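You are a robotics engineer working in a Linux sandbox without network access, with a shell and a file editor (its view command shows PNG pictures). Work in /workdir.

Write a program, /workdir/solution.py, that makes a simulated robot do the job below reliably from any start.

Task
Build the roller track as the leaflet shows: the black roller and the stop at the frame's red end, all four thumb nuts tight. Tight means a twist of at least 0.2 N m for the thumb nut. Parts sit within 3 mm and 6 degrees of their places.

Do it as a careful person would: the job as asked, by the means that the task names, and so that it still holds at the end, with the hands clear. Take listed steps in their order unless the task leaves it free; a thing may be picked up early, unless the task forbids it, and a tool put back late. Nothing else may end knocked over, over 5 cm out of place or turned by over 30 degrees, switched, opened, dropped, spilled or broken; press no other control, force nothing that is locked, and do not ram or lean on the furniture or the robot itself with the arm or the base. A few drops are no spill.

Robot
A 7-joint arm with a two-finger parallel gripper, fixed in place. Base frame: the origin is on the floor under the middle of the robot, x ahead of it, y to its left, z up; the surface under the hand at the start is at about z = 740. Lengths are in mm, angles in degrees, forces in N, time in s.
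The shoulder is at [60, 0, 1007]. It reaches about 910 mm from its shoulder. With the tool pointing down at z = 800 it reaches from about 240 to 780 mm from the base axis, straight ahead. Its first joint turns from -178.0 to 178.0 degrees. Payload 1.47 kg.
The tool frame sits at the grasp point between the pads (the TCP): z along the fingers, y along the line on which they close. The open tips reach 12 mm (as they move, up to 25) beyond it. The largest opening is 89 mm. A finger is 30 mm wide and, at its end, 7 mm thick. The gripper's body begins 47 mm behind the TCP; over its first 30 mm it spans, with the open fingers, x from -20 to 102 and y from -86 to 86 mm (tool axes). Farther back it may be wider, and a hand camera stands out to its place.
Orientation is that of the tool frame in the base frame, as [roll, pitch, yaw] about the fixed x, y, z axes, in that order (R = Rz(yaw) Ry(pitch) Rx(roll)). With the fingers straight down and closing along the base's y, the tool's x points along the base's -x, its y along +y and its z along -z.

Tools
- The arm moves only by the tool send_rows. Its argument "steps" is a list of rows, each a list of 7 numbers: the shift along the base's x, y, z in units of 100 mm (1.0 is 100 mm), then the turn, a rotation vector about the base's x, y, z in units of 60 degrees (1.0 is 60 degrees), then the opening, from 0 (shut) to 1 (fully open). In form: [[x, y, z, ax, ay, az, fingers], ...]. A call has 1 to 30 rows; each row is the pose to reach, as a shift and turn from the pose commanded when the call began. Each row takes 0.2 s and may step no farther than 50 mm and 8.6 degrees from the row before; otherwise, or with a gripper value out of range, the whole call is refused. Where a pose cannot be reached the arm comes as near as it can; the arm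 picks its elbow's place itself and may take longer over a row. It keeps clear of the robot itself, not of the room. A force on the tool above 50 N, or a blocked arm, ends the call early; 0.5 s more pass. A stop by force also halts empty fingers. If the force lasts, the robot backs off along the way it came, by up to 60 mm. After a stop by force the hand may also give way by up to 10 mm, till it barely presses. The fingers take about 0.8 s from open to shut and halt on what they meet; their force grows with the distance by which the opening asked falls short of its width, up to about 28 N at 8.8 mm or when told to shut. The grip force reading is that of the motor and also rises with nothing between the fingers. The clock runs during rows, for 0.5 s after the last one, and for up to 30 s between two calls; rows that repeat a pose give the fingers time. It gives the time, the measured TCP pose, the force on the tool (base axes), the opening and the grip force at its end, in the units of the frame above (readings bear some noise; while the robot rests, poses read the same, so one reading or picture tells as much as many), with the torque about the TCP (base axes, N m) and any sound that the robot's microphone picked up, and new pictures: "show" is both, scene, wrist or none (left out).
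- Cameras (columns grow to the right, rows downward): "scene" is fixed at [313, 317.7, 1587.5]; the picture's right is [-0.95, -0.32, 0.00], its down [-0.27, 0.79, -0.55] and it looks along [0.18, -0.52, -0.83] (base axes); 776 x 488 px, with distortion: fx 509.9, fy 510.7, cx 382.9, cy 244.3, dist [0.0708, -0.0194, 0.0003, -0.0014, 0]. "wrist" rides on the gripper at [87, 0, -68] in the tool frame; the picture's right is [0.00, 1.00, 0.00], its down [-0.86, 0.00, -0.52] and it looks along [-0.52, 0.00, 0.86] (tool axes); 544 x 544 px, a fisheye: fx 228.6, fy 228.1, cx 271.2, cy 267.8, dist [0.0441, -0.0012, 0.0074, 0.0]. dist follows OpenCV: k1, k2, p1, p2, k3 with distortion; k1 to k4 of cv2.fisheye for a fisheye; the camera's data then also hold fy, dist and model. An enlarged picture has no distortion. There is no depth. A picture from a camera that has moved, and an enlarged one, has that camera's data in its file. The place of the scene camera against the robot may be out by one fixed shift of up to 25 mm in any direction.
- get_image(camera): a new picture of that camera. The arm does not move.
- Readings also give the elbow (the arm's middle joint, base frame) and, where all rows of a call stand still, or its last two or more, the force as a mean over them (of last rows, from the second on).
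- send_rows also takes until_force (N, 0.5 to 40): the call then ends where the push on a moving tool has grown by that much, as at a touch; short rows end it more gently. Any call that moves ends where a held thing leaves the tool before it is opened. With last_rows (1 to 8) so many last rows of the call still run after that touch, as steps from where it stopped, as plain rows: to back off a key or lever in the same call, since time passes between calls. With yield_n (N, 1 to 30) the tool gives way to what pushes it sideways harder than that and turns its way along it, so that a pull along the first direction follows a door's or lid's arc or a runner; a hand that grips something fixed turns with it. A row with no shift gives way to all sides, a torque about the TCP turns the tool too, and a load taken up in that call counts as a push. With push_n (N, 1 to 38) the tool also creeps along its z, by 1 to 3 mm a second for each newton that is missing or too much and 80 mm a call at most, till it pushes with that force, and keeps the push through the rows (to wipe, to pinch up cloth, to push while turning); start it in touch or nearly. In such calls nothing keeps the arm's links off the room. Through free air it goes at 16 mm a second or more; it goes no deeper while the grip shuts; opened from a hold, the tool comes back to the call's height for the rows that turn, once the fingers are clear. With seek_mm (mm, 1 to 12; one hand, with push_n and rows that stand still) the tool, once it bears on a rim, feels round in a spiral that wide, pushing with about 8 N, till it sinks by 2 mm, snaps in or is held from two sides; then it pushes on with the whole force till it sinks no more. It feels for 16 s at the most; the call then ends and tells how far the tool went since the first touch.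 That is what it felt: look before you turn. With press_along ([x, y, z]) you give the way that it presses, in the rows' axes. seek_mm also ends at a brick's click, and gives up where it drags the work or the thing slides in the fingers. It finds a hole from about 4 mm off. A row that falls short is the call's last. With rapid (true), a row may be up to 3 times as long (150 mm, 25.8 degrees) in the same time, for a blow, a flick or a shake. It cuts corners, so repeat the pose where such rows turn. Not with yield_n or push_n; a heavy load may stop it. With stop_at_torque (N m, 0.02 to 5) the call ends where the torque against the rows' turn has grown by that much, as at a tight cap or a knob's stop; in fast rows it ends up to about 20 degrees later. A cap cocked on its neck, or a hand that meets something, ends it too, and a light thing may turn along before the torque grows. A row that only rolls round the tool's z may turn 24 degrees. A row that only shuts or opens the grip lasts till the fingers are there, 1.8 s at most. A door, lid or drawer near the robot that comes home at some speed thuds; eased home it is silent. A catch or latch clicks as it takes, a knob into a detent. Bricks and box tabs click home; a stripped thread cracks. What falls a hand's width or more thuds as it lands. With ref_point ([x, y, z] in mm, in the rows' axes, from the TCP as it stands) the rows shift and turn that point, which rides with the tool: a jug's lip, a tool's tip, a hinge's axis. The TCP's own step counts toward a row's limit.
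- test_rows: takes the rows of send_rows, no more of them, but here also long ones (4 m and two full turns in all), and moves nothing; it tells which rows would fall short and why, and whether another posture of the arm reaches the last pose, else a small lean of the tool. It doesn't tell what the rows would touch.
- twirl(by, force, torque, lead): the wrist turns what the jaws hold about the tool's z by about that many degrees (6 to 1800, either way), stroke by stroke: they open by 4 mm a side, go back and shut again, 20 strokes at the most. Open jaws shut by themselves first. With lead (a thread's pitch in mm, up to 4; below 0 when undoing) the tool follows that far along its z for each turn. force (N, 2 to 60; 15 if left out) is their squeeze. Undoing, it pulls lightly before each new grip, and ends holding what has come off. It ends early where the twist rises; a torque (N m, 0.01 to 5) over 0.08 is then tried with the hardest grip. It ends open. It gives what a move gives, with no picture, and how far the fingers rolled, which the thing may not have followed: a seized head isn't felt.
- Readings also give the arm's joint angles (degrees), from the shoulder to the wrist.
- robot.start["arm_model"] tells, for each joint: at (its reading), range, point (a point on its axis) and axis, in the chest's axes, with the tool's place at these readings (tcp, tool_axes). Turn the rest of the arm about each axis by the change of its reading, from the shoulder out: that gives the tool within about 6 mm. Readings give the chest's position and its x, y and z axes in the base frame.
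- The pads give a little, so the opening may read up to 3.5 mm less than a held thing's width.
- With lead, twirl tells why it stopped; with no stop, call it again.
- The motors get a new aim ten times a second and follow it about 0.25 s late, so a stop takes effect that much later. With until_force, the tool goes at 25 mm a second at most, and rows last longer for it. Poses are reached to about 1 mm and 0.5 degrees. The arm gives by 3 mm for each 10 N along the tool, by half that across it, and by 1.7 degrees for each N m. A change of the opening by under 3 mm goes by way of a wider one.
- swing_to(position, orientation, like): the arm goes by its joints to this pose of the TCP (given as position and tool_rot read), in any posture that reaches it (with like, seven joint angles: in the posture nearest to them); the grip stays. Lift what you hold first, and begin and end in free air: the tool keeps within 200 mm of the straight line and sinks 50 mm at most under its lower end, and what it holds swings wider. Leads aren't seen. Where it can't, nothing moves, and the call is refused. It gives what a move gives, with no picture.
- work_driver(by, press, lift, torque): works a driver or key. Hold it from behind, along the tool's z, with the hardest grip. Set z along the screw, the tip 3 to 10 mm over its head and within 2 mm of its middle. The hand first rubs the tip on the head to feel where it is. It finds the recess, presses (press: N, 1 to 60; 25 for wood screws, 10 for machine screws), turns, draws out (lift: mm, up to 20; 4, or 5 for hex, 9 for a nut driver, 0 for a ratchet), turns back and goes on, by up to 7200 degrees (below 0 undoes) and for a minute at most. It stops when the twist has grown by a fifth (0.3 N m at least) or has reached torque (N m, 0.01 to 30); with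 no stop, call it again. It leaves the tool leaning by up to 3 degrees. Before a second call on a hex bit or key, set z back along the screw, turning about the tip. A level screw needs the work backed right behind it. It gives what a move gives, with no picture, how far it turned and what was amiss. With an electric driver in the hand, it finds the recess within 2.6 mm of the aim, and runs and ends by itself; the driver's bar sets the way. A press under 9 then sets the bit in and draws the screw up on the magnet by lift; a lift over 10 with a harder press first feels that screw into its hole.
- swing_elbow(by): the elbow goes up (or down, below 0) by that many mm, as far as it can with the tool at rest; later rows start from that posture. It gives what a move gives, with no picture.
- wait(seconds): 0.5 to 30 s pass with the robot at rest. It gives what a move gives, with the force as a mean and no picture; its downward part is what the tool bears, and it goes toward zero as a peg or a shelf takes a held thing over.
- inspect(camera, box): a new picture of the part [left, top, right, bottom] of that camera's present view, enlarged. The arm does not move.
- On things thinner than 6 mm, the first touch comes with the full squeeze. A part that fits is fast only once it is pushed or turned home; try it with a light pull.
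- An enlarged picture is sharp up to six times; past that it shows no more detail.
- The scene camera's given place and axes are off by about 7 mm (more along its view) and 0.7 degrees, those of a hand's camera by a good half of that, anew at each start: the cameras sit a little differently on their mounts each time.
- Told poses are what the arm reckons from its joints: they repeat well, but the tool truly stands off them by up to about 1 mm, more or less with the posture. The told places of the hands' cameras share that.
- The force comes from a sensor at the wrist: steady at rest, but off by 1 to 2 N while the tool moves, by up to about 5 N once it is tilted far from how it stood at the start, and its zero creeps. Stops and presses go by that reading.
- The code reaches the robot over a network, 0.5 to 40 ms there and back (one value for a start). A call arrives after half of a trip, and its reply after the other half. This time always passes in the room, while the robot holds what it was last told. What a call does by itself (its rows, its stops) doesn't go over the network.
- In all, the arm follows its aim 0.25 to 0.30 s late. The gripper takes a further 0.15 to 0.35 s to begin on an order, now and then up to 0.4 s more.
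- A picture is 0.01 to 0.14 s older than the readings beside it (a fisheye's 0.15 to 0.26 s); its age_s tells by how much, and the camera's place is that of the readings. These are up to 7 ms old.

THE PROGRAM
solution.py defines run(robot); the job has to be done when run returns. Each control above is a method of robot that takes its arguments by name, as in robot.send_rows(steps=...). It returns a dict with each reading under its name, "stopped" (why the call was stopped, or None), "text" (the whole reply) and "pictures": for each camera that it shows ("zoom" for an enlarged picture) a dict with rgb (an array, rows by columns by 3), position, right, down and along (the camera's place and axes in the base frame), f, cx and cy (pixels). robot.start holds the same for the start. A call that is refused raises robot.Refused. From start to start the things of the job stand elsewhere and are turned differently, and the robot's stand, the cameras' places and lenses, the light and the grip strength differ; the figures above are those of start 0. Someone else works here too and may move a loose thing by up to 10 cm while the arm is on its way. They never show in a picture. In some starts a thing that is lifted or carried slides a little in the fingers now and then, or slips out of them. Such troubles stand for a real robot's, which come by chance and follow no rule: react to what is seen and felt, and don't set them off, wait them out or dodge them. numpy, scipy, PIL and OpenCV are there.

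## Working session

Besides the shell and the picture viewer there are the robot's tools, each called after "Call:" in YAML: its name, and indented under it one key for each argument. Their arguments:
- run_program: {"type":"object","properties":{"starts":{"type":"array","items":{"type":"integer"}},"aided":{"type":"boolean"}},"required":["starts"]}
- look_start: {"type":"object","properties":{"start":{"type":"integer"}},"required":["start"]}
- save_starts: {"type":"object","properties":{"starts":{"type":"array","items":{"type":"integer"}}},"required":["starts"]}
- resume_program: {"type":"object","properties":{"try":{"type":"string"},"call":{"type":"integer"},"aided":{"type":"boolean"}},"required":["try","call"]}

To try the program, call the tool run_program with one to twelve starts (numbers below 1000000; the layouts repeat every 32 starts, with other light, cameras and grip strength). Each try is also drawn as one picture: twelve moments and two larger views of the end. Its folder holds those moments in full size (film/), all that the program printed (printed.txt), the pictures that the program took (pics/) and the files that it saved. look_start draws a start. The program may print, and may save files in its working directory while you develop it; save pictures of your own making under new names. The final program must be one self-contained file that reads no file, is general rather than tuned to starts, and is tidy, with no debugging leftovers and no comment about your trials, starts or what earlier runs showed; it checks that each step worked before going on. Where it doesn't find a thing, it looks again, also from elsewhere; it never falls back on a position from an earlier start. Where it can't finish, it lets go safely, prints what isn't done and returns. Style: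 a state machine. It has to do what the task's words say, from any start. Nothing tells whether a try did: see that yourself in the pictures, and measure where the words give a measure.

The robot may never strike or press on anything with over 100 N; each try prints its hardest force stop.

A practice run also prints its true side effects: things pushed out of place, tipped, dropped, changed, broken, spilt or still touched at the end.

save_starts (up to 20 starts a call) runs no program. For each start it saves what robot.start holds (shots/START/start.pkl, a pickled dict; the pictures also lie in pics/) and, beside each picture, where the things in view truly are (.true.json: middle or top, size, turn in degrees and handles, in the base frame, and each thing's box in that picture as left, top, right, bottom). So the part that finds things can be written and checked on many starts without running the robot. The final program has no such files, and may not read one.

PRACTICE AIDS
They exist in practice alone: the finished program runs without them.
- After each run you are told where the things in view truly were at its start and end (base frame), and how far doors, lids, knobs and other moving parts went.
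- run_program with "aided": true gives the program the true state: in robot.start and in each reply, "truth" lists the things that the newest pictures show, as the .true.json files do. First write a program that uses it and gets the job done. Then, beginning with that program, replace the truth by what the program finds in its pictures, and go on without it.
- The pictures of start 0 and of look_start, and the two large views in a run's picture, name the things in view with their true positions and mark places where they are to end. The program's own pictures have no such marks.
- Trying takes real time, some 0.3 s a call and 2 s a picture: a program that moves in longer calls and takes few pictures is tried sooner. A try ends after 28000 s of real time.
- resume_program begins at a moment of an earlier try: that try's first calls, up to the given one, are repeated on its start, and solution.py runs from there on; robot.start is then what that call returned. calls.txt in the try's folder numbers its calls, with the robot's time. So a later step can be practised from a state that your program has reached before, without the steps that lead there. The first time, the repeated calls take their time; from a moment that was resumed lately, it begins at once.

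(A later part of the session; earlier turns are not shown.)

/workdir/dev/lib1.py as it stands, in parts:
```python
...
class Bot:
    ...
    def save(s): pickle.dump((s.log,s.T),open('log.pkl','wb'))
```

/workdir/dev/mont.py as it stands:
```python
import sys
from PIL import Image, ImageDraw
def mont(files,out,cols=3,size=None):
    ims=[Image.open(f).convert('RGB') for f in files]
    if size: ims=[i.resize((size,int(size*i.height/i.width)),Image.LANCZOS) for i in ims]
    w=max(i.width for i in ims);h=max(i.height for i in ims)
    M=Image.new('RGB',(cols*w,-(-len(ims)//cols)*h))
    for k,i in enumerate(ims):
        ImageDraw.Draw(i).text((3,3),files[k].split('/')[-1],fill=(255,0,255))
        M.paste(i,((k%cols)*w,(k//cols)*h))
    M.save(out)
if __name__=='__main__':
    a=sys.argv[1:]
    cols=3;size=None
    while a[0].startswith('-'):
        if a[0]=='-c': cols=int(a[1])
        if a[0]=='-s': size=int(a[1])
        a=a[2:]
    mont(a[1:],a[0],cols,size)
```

```bash
cd /workdir; ls -d runs/*; for d in $(ls -d runs/* | tail -4); do echo $d; cut -c1-250 $d/printed.txt; done | head -60; ls -l --time-style=full-iso runs/*/printed.txt runs/*/film.png
```

```text
runs/002_start1
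runs/004_start1
runs/005_start1
runs/006_start7
runs/007_start11
runs/007_start13
runs/007_start20
runs/007_start23
runs/007_start11
start t 0.0 rt 0 [159.1, 329.6, 1017.9] [-180.0, 0.1, 180.0] e [0. 0. 0.] [0. 0. 0.] F [0.0, 0.0, 0.0] T [0.0, 0.0, 0.0] w 88.9 0.1 q [  74  -26   -1  134    0   73 -106] 
swung t 3.9 rt 3 [300.8, 466.8, 1129.5] [179.9, -24.7, 62.9] e [ 0.1  0.8 -0.5] [-0.3  0.1  0.2] F [0.9, 0.0, 0.2] T [-0.02, 0.13, 0.05] w 88.9 0.1 q [ 20 -13  38 109  11  56  -8] 
pic survey t 4.9 rt 6 [300.7, 466.5, 1129.6] [179.9, -24.8, 63.0] e [ 0.   0.5 -0.4] [-0.2  0.   0.3] F [0.9, 0.1, 0.3] T [-0.04, 0.15, 0.05] w 88.9 0.1 q [ 20 -13  38 110  11  56  -8] 
pic cal t 6.9 rt 13 [342.6, 576.1, 929.5] [-179.9, -0.1, 88.9] e [ 0.1  0.1 -0.5] [ 0.1  0.1 -0.1] F [0.1, 0.3, 0.1] T [-0.04, 0.02, 0.0] w 88.9 0.2 q [ 40  42  37  71 -24  75 -13] 
pic cal t 10.1 rt 17 [282.2, 527.7, 899.9] [179.8, 0.1, 169.0] e [-0.4  0.2 -0.1] [ 0.2 -0.1  0. ] F [0.5, 0.0, 0.1] T [0.01, 0.08, 0.0] w 88.9 0.0 q [ 24  34  54  97 -30  65 -82] 
pic cal t 15.5 rt 24 [400.7, 525.5, 900.2] [-179.8, 0.1, 9.1] e [-0.   0.1  0.2] [0.2 0.1 0.1] F [0.0, -0.3, 0.3] T [0.03, 0.01, 0.0] w 88.9 0.0 q [ 41  36  22  81 -14  66  56] 
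[0.3, 0, 0] t 16.3 rt 25 [400.7, 525.5, 900.3] [-179.8, 0.1, 9.1] e [-0.3  0.1  0.3] [0.2 0.1 0.1] F [0.0, -0.3, 0.2] T [0.05, 0.01, 0.0] w 88.9 0.0 q [ 41  36  22  81 -14  66  56] 
[0.3, 0, 0] t 17.1 rt 25 [400.7, 525.5, 900.2] [-179.8, 0.1, 9.1] e [-0.6  0.1  0.2] [0.2 0.1 0.1] F [0.0, -0.2, 0.2] T [0.03, 0.0, 0.0] w 88.9 0.0 q [ 41  36  22  81 -14  66  56] 
[0.5, 0, 0] t 17.9 rt 26 [401.7, 525.8, 900.2] [-179.8, 0.1, 9.1] e [-0.1  0.4  0.2] [0.2 0.1 0.1] F [0.0, 0.0, 0.2] T [0.0, 0.0, 0.0] w 88.9 0.0 q [ 41  36  22  81 -14  66  56] 
[1, 0, 0] t 18.6 rt 27 [403.1, 525.0, 900.4] [-179.8, 0.1, 9.1] e [ 0.3 -0.4  0.4] [0.2 0.1 0.1] F [0.1, 0.2, 0.2] T [-0.03, 0.02, 0.0] w 88.9 0.0 q [ 41  36  22  81 -14  66  55] 
[-0.3, 0, 0] t 19.4 rt 27 [403.0, 525.1, 900.3] [-179.8, 0.1, 9.1] e [ 0.5 -0.3  0.3] [0.2 0.1 0.1] F [0.1, 0.2, 0.3] T [-0.03, 0.03, 0.0] w 88.9 0.1 q [ 41  36  22  81 -14  66  55] 
[-0.3, 0, 0] t 20.2 rt 28 [403.0, 525.1, 900.4] [-179.8, 0.1, 9.1] e [ 0.8 -0.3  0.4] [0.2 0.1 0.1] F [0.3, 0.2, 0.3] T [-0.04, 0.04, 0.0] w 88.9 0.1 q [ 41  36  22  81 -14  66  55] 
[-0.5, 0, 0] t 20.9 rt 28 [401.5, 526.0, 900.1] [-179.8, 0.1, 9.1] e [-0.2  0.6  0.1] [0.2 0.1 0.1] F [0.3, 0.2, 0.3] T [-0.03, 0.05, 0.0] w 88.9 0.1 q [ 41  36  22  81 -14  66  56] 
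[-1, 0, 0] t 21.7 rt 30 [400.7, 525.6, 900.3] [-179.8, 0.1, 9.1] e [-0.   0.2  0.3] [0.2 0.1 0.1] F [0.3, 0.2, 0.2] T [-0.03, 0.04, 0.0] w 88.9 0.1 q [ 41  36  22  81 -14  66  56] 
[0, 0.5, 0] t 22.5 rt 31 [400.7, 525.5, 900.1] [-179.8, 0.1, 9.1] e [-0.  -0.4  0.1] [0.2 0.1 0.1] F [0.3, 0.1, 0.0] T [-0.02, 0.05, 0.0] w 88.9 0.1 q [ 41  36  22  81 -14  66  56] 
[0, -0.5, 0] t 23.3 rt 31 [400.7, 525.5, 900.1] [-179.8, 0.1, 9.1] e [-0.   0.1  0.1] [0.2 0.1 0.1] F [0.2, 0.2, 0.2] T [-0.04, 0.03, 0.0] w 88.9 0.1 q [ 41  36  22  81 -14  66  56] 
pic rack t 28.9 rt 37 [42.1, 471.5, 919.5] [-179.8, 0.0, 174.0] e [ 0.6 -0.2 -0.5] [-0.2  0.   0. ] F [0.3, 0.0, 0.2] T [0.0, 0.05, 0.0] w 39.6 0.1 q [ 25  10  70 121 -11  57 -74] 
pic rack near t 30.5 rt 41 [31.1, 366.2, 840.3] [-179.8, 0.0, 174.0] e [ 0.6 -0.1  0.3] [-0.2  0.   0. ] F [0.1, -0.2, 0.4] T [0.03, 0.03, 0.0] w 39.6 0.1 q [ 30 -16  66 147  22  42 -96] 
pic nuts t 35.0 rt 47 [281.3, 329.1, 940.1] [179.9, -0.1, 88.8] e [ 0.1 -0.1  0.1] [ 0.1 -0.1 -0.2] F [-0.1, -0.3, -0.2] T [0.05, 0.0, 0.0] w 39.6 0.1 q [  5 -19  48 134  16  60 -46] 
pic nut t 36.8 rt 50 [178.2, 309.9, 835.2] [179.9, -0.1, 88.8] e [ 0.2 -0.1  0.2] [ 0.1 -0.1 -0.2] F [0.3, -0.3, 0.1] T [0.03, 0.05, 0.0] w 39.6 0.0 q [ 15 -23  57 154  29  42 -41] 
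pic stop t 40.9 rt 55 [594.2, 421.0, 930.3] [179.9, -25.2, 38.1] e [ 0.3 -0.1  0.3] [ 0.1 -0.2 -0.2] F [0.7, 0.0, -0.6] T [0.02, 0.07, 0.04] w 39.6 0.1 q [  8  32  37  96 -31  36  20] 
pic rail t 43.5 rt 59 [639.3, 374.9, 859.4] [-179.9, -0.1, 91.1] e [-0.   0.1 -0.6] [0.1 0.1 0.1] F [0.3, -0.5, 0.4] T [0.06, 0.04, 0.0] w 39.6 0.2 q [ 14  59  40  55 -34  76 -45] 
pic rail t 45.0 rt 62 [589.2, 442.3, 860.7] [-180.0, -0.1, 88.1] e [-0.2 -0.3  0.7] [ 0.1 -0.   0.1] F [-0.1, 0.1, 0.2] T [-0.01, -0.01, 0.0] w 39.6 0.0 q [ 21  58  39  55 -33  76 -35] 
[{'name': 'roller track leaflet', 'centre': [302.0, 803.0, 873.0], 'size': [420.0, 193.0, 265.0], 'yaw': -6.0, 'tilt': 0, 'foot_top_z': [740.0, 1005.0]}]
runs/007_start13
start t 0.0 rt 0 [413.3, 207.9, 1071.5] [-179.9, 0.0, 180.0] e [0. 0. 0.] [0. 0. 0.] F [0.0, 0.0, 0.0] T [0.0, 0.0, 0.0] w 88.9 0.0 q [  60  -15  -26  114   -7   80 -144] 
swung t 4.1 rt 3 [289.4, 428.3, 1130.3] [179.9, -25.1, 61.7] e [-0.1 -0.4  0.3] [ 0.  -0.1 -0.2] F [0.6, -0.2, -0.2] T [0.03, 0.08, 0.04] w 88.9 0.0 q [ 19 -22  35 117  18  58 -13] 
pic survey t 5.1 rt 9 [289.5, 428.1, 1130.2] [179.9, -25.1, 61.8] e [-0.  -0.6  0.2] [ 0.  -0.1 -0.1] F [0.5, -0.1, 0.1] T [0.01, 0.08, 0.04] w 88.9 0.0 q [ 20 -22  35 117  18  58 -13] 
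pic cal t 7.2 rt 15 [331.0, 538.3, 929.5] [180.0, 0.2, 92.0] e [ 0.   0.3 -0.5] [-0.2 -0.   0. ] F [-0.3, 0.1, 0.1] T [-0.02, -0.05, 0.0] w 88.9 0.1 q [ 34  33  39  85 -22  69 -16] 
pic cal t 10.4 rt 20 [273.5, 486.5, 900.2] [-180.0, 0.3, 171.8] e [-0.1  0.1  0.2] [-0.  -0.3 -0.2] F [0.0, -0.2, 0.2] T [0.04, -0.01, 0.0] w 88.9 0.1 q [ 16  26  58 108 -26  60 -88] 
pic cal t 15.8 rt 27 [391.6, 490.2, 900.1] [-179.8, -0.1, 12.0] e [-0.1 -0.3  0.1] [ 0.2 -0.1  0. ] F [0.0, 0.2, 0.1] T [-0.02, -0.01, 0.0] w 88.9 0.0 q [ 37  28  23  92 -12  62  52] 
[0.3, 0, 0] t 16.6 rt 28 [391.5, 490.2, 900.1] [-179.8, -0.1, 12.1] e [-0.5 -0.3  0.1] [ 0.2 -0.1  0.1] F [0.0, 0.0, 0.1] T [0.0, 0.0, 0.0] w 88.9 0.0 q [ 37  28  23  92 -12  62  52] 
[0.3, 0, 0] t 17.4 rt 29 [392.8, 490.4, 900.0] [-179.8, -0.1, 12.1] e [ 0.5 -0.1  0. ] [ 0.2 -0.1  0.1] F [-0.1, 0.0, 0.0] T [-0.01, -0.01, 0.0] w 88.9 0.0 q [ 37  29  23  92 -12  62  51] 
[0.5, 0, 0] t 18.1 rt 29 [392.8, 490.5, 900.1] [-179.8, -0.1, 12.1] e [-0.   0.   0.1] [ 0.2 -0.1  0.1] F [0.0, 0.1, 0.1] T [0.0, 0.0, 0.0] w 88.9 0.1 q [ 37  29  23  92 -12  62  51] 
[1, 0, 0] t 18.9 rt 30 [394.1, 490.3, 900.1] [-179.8, -0.1, 12.0] e [ 0.3 -0.2  0.1] [ 0.2 -0.1  0. ] F [-0.1, 0.0, 0.1] T [0.0, -0.02, 0.01] w 88.9 0.0 q [ 37  29  23  92 -12  62  51] 
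[-0.3, 0, 0] t 19.6 rt 31 [394.0, 490.4, 900.1] [-179.8, -0.1, 12.1] e [ 0.5 -0.1  0.1] [ 0.2 -0.1  0.1] F [-0.1, -0.2, 0.3] T [0.03, -0.01, 0.0] w 88.9 0.0 q [ 37  29  23  92 -12  62  51] 
[-0.3, 0, 0] t 20.4 rt 31 [393.9, 490.4, 900.1] [-179.8, -0.1, 12.1] e [ 0.7 -0.1  0.1] [ 0.2 -0.1  0.1] F [0.2, 0.0, 0.0] T [0.0, 0.02, 0.0] w 88.9 0.1 q [ 37  29  23  92 -12  62  51] 
[-0.5, 0, 0] t 21.2 rt 32 [392.4, 490.7, 900.2] [-179.8, -0.1, 12.1] e [-0.3  0.2  0.2] [ 0.2 -0.1  0.1] F [0.1, 0.2, 0.1] T [-0.02, 0.01, 0.0] w 88.9 0.0 q [ 37  29  23  92 -12  62  51] 
[-1, 0, 0] t 21.9 rt 34 [391.7, 490.2, 900.1] [-179.8, -0.1, 12.1] e [-0.  -0.3  0.1] [ 0.2 -0.1  0.1] F [0.0, 0.0, 0.0] T [-0.01, 0.0, 0.0] w 88.9 0.0 q [ 37  28  23  92 -12  62  52] 
[0, 0.5, 0] t 22.7 rt 34 [391.5, 491.1, 900.3] [-179.8, -0.1, 12.0] e [-0.2  0.1  0.3] [ 0.2 -0.1  0. ] F [0.0, 0.2, -0.3] T [-0.02, 0.0, 0.0] w 88.9 0.1 q [ 37  28  23  92 -12  62  52] 
[0, -0.5, 0] t 23.4 rt 35 [391.8, 490.2, 900.1] [-179.8, -0.1, 12.0] e [ 0.1 -0.3  0.1] [ 0.2 -0.1  0. ] F [0.1, 0.0, -0.1] T [0.0, 0.01, 0.01] w 88.9 0.2 q [ 37  28  23  92 -12  62  52] 
pic rack t 29.0 rt 42 [13.3, 430.0, 919.8] [179.7, -0.1, -179.0] e [ 0.2  0.  -0.2] [ 0.3  0.1 -0. ] F [0.0, -0.1, 0.0] T [0.01, 0.0, 0.0] w 39.5 0.0 q [ 34  -8  61 130   9  55 -92] 
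pic rack near t 30.6 rt 45 [15.4, 323.3, 839.9] [-179.9, 0.1, -179.0] e [ 0.5 -0.7 -0.1] [-0.1 -0.1 -0. ] F [0.0, -0.1, 0.1] T [0.01, 0.0, 0.0] w 39.5 0.1 q [  46  -24   54  155   29   44 -105] 
pic nuts t 35.0 rt 51 [311.2, 324.7, 940.2] [-179.8, -0.1, 92.2] e [ 0.5 -0.6  0.2] [0.1 0.2 0.2] F [-0.1, 0.0, 0.0] T [-0.01, 0.0, 0.01] w 39.5 0.1 q [  4 -14  46 132  12  59 -49] 
pic nut t 37.0 rt 55 [147.3, 314.7, 835.4] [180.0, 0.0, 92.1] e [ 0.3 -0.3  0.4] [ 0.  -0.   0.1] F [0.0, 0.1, 0.2] T [-0.01, 0.01, 0.01] w 39.5 0.0 q [ 21 -24  56 155  30  43 -40] 
pic stop t 41.3 rt 61 [604.0, 407.8, 930.5] [180.0, -25.0, 37.0] e [ 0.  -0.2  0.5] [-0.  -0.   0.1] F [0.4, -0.1, 0.0] T [0.02, 0.06, 0.03] w 39.5 0.0 q [  7  32  35  96 -29  35  18] 
pic rail t 44.1 rt 65 [562.9, 472.2, 859.9] [-180.0, -0.1, 94.0] e [-0.1 -0.1 -0.1] [0.1 0.  0. ] F [0.1, 0.1, 0.0] T [-0.01, 0.01, 0.0] w 39.5 0.1 q [ 24  59  40  55 -34  76 -38] 
pic rail t 45.5 rt 68 [600.8, 428.4, 859.7] [179.9, 0.0, 90.0] e [-0.2  0.1 -0.3] [-0.  -0.1  0. ] F [-0.2, 0.2, 0.2] T [-0.03, -0.03, 0.0] w 39.5 0.2 q [ 20  58  38  55 -33  76 -38] 
[{'name': 'roller track leaflet', 'centre': [384.0, 804.0, 873.0], 'size': [420.0, 193.0, 265.0], 'yaw': 0.0, 'tilt': 0, 'foot_top_z': [740.0, 1005.0]}]
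runs/007_start20
start t 0.0 rt 0 [420.8, -192.7, 1030.0] [-180.0, 0.0, -180.0] e [0. 0. 0.] [0. 0. 0.] F [0.0, 0.0, 0.0] T [0.0, 0.0, 0.0] w 88.8 0.0 q [-44 -14  14 121   4  73 149] 
swung t 4.8 rt 4 [544.8, 160.3, 1129.6] [-179.9, -25.1, 18.3] e [ 0.2 -0.4 -0.4] [ 0.1 -0.1 -0. ] F [-0.1, -0.4, 0.4] T [0.05, 0.01, 0.02] w 88.8 0.0 q [-21 -16  34 112  13  56  -9] 
pic survey t 5.8 rt 8 [544.8, 160.1, 1129.7] [-179.8, -25.1, 18.2] e [ 0.2 -0.6 -0.3] [ 0.2 -0.  -0.1] F [-0.1, -0.3, 0.4] T [0.03, 0.01, 0.02] w 88.8 0.1 q [-21 -16  34 112  13  56  -9] 
pic cal t 8.0 rt 14 [649.1, 212.5, 929.7] [-180.0, -0.1, 50.9] e [ 0.2  0.2 -0.3] [ 0.1 -0.1 -0.1] F [0.2, 0.0, 0.0] T [0.0, 0.02, 0.0] w 88.8 0.1 q [ -4  37  34  78 -21  72 -20] 
pic cal t 11.2 rt 19 [571.8, 210.7, 899.8] [-179.7, 0.0, 130.9] e [ 0.  -0.3 -0.2] [-0.2  0.2 -0.1] F [0.3, 0.0, 0.1] T [0.0, 0.04, 0.0] w 88.8 0.0 q [-22  30  53 102 -27  62 -91] 
pic cal t 16.6 rt 27 [663.7, 136.4, 900.0] [-179.9, 0.3, -29.1] e [ 0.1 -0.2  0. ] [ 0.2  0.2 -0.1] F [-0.1, -0.2, 0.0] T [0.02, -0.01, 0.0] w 88.8 0.1 q [ -2  34  19  83 -11  65  48] 
[0.3, 0, 0] t 17.4 rt 27 [663.7, 136.4, 900.0] [-179.9, 0.3, -29.0] e [-0.2 -0.2  0. ] [ 0.2  0.2 -0. ] F [0.0, -0.1, -0.1] T [0.0, 0.0, 0.0] w 88.8 0.0 q [ -2  34  19  83 -11  65  48] 
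[0.3, 0, 0] t 18.1 rt 28 [663.7, 136.4, 900.0] [-179.9, 0.3, -29.0] e [-0.5 -0.2  0. ] [ 0.2  0.2 -0. ] F [0.0, 0.0, 0.1] T [0.0, -0.01, 0.0] w 88.8 0.0 q [ -2  34  19  83 -11  65  48] 
[0.5, 0, 0] t 18.9 rt 29 [664.7, 136.4, 900.0] [-179.9, 0.3, -29.0] e [ 0.  -0.2  0. ] [ 0.2  0.2 -0. ] F [-0.1, -0.1, 0.1] T [0.0, -0.02, 0.0] w 88.8 0.1 q [ -2  34  19  83 -11  65  48] 
-rw-r--r-- 1 agent agent  913993 1970-01-01 00:00:00.000000000 +0000 runs/004_start1/film.png
-rw-r--r-- 1 agent agent    5172 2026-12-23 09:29:36.515325689 +0000 runs/004_start1/printed.txt
-rw-r--r-- 1 agent agent 1310809 1970-01-01 00:00:00.000000000 +0000 runs/005_start1/film.png
-rw-r--r-- 1 agent agent    6896 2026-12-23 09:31:48.783331268 +0000 runs/005_start1/printed.txt
-rw-r--r-- 1 agent agent 1487303 1970-01-01 00:00:00.000000000 +0000 runs/006_start7/film.png
-rw-r--r-- 1 agent agent    5456 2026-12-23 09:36:20.935955827 +0000 runs/006_start7/printed.txt
-rw-r--r-- 1 agent agent 1085644 1970-01-01 00:00:00.000000000 +0000 runs/007_start11/film.png
-rw-r--r-- 1 agent agent    4338 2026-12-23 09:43:03.611359731 +0000 runs/007_start11/printed.txt
-rw-r--r-- 1 agent agent 1060769 1970-01-01 00:00:00.000000000 +0000 runs/007_start13/film.png
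-rw-r--r-- 1 agent agent    4402 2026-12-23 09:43:11.931360082 +0000 runs/007_start13/printed.txt
-rw-r--r-- 1 agent agent 1175417 1970-01-01 00:00:00.000000000 +0000 runs/007_start20/film.png
-rw-r--r-- 1 agent agent    4404 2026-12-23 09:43:07.951359914 +0000 runs/007_start20/printed.txt
-rw-r--r-- 1 agent agent 1257582 1970-01-01 00:00:00.000000000 +0000 runs/007_start23/film.png
-rw-r--r-- 1 agent agent    4363 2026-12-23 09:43:05.863359826 +0000 runs/007_start23/printed.txt
```

```bash
cd /workdir; for s in 11 20; do python3 dev/mont.py -c 4 -s 480 v/a$s.png $(ls runs/007_start$s/pics/*_wrist.png); done
```

```text
(no output)
```

View /workdir/v/a11.png

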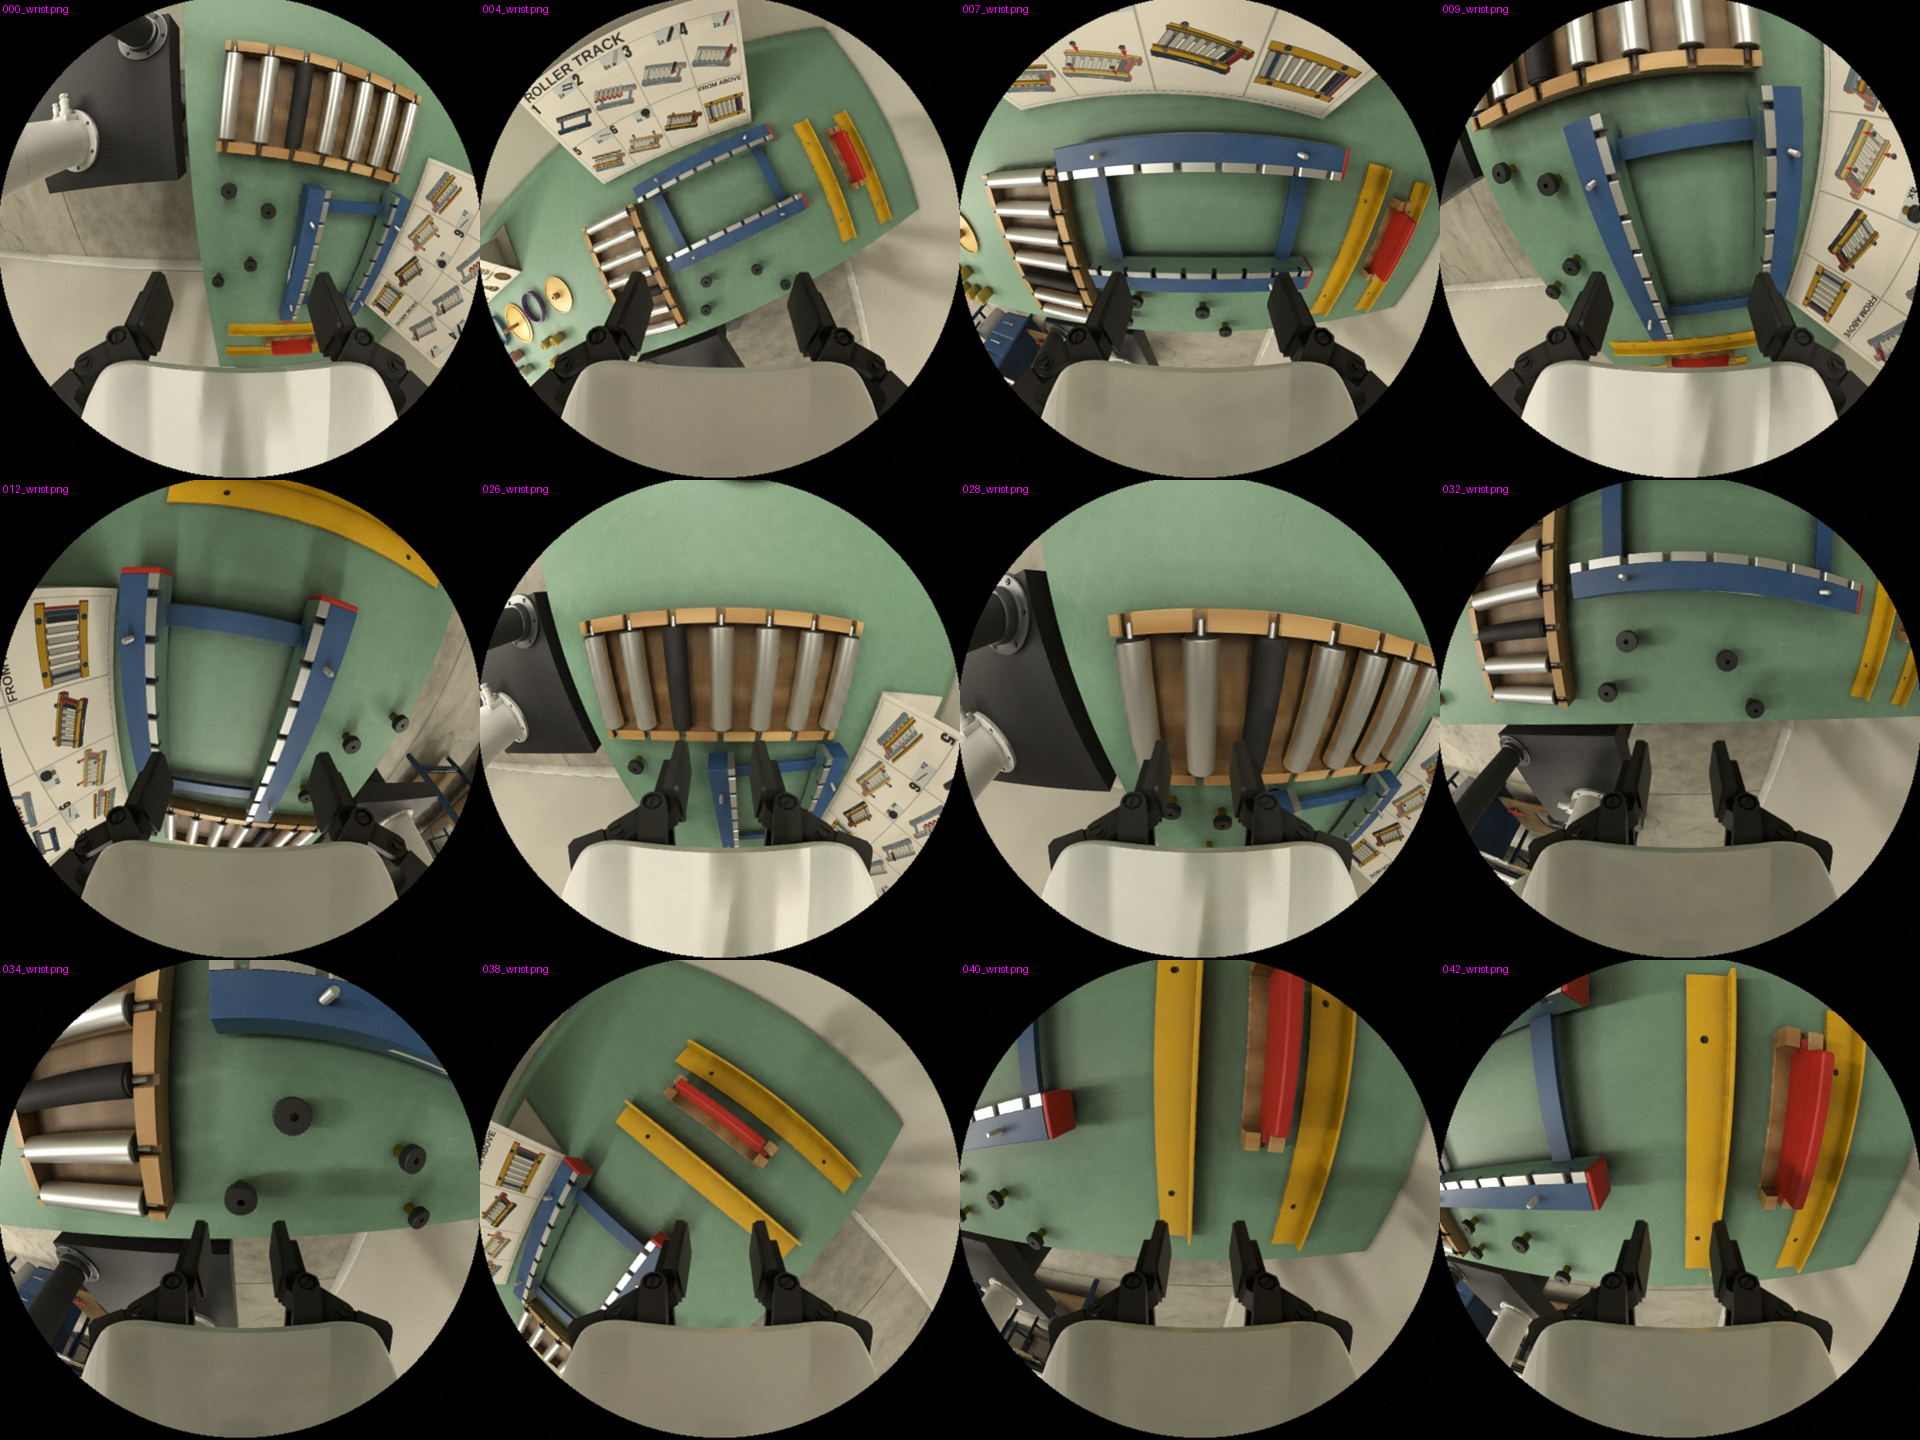

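```bash
cd /workdir; python3 -c "
from PIL import Image,ImageDraw
import pickle,numpy as np
M=Image.new('RGB',(8*240,4*240))
for i in range(32):
    d=pickle.load(open(f'shots/{i}/start.pkl','rb')); w=d['pictures']['wrist']
    im=Image.fromarray(w['rgb']).resize((240,240),Image.LANCZOS); ImageDraw.Draw(im).text((2,2),str(i),fill=(255,255,0))
    M.paste(im,((i%8)*240,(i//8)*240))
    if i<3: print({k:v for k,v in w.items() if k in('f','fy','cx','cy','dist')})
M.save('v/a.png')
"
```

```text
{'f': 228.6, 'cx': 271.2, 'cy': 267.8, 'fy': 228.1, 'dist': array([ 0.0441, -0.0012,  0.0074,  0.    ])}
{'f': 228.6, 'cx': 271.2, 'cy': 267.8, 'fy': 228.1, 'dist': array([ 0.0441, -0.0012,  0.0074,  0.    ])}
{'f': 228.6, 'cx': 271.2, 'cy': 267.8, 'fy': 228.1, 'dist': array([ 0.0441, -0.0012,  0.0074,  0.    ])}
```

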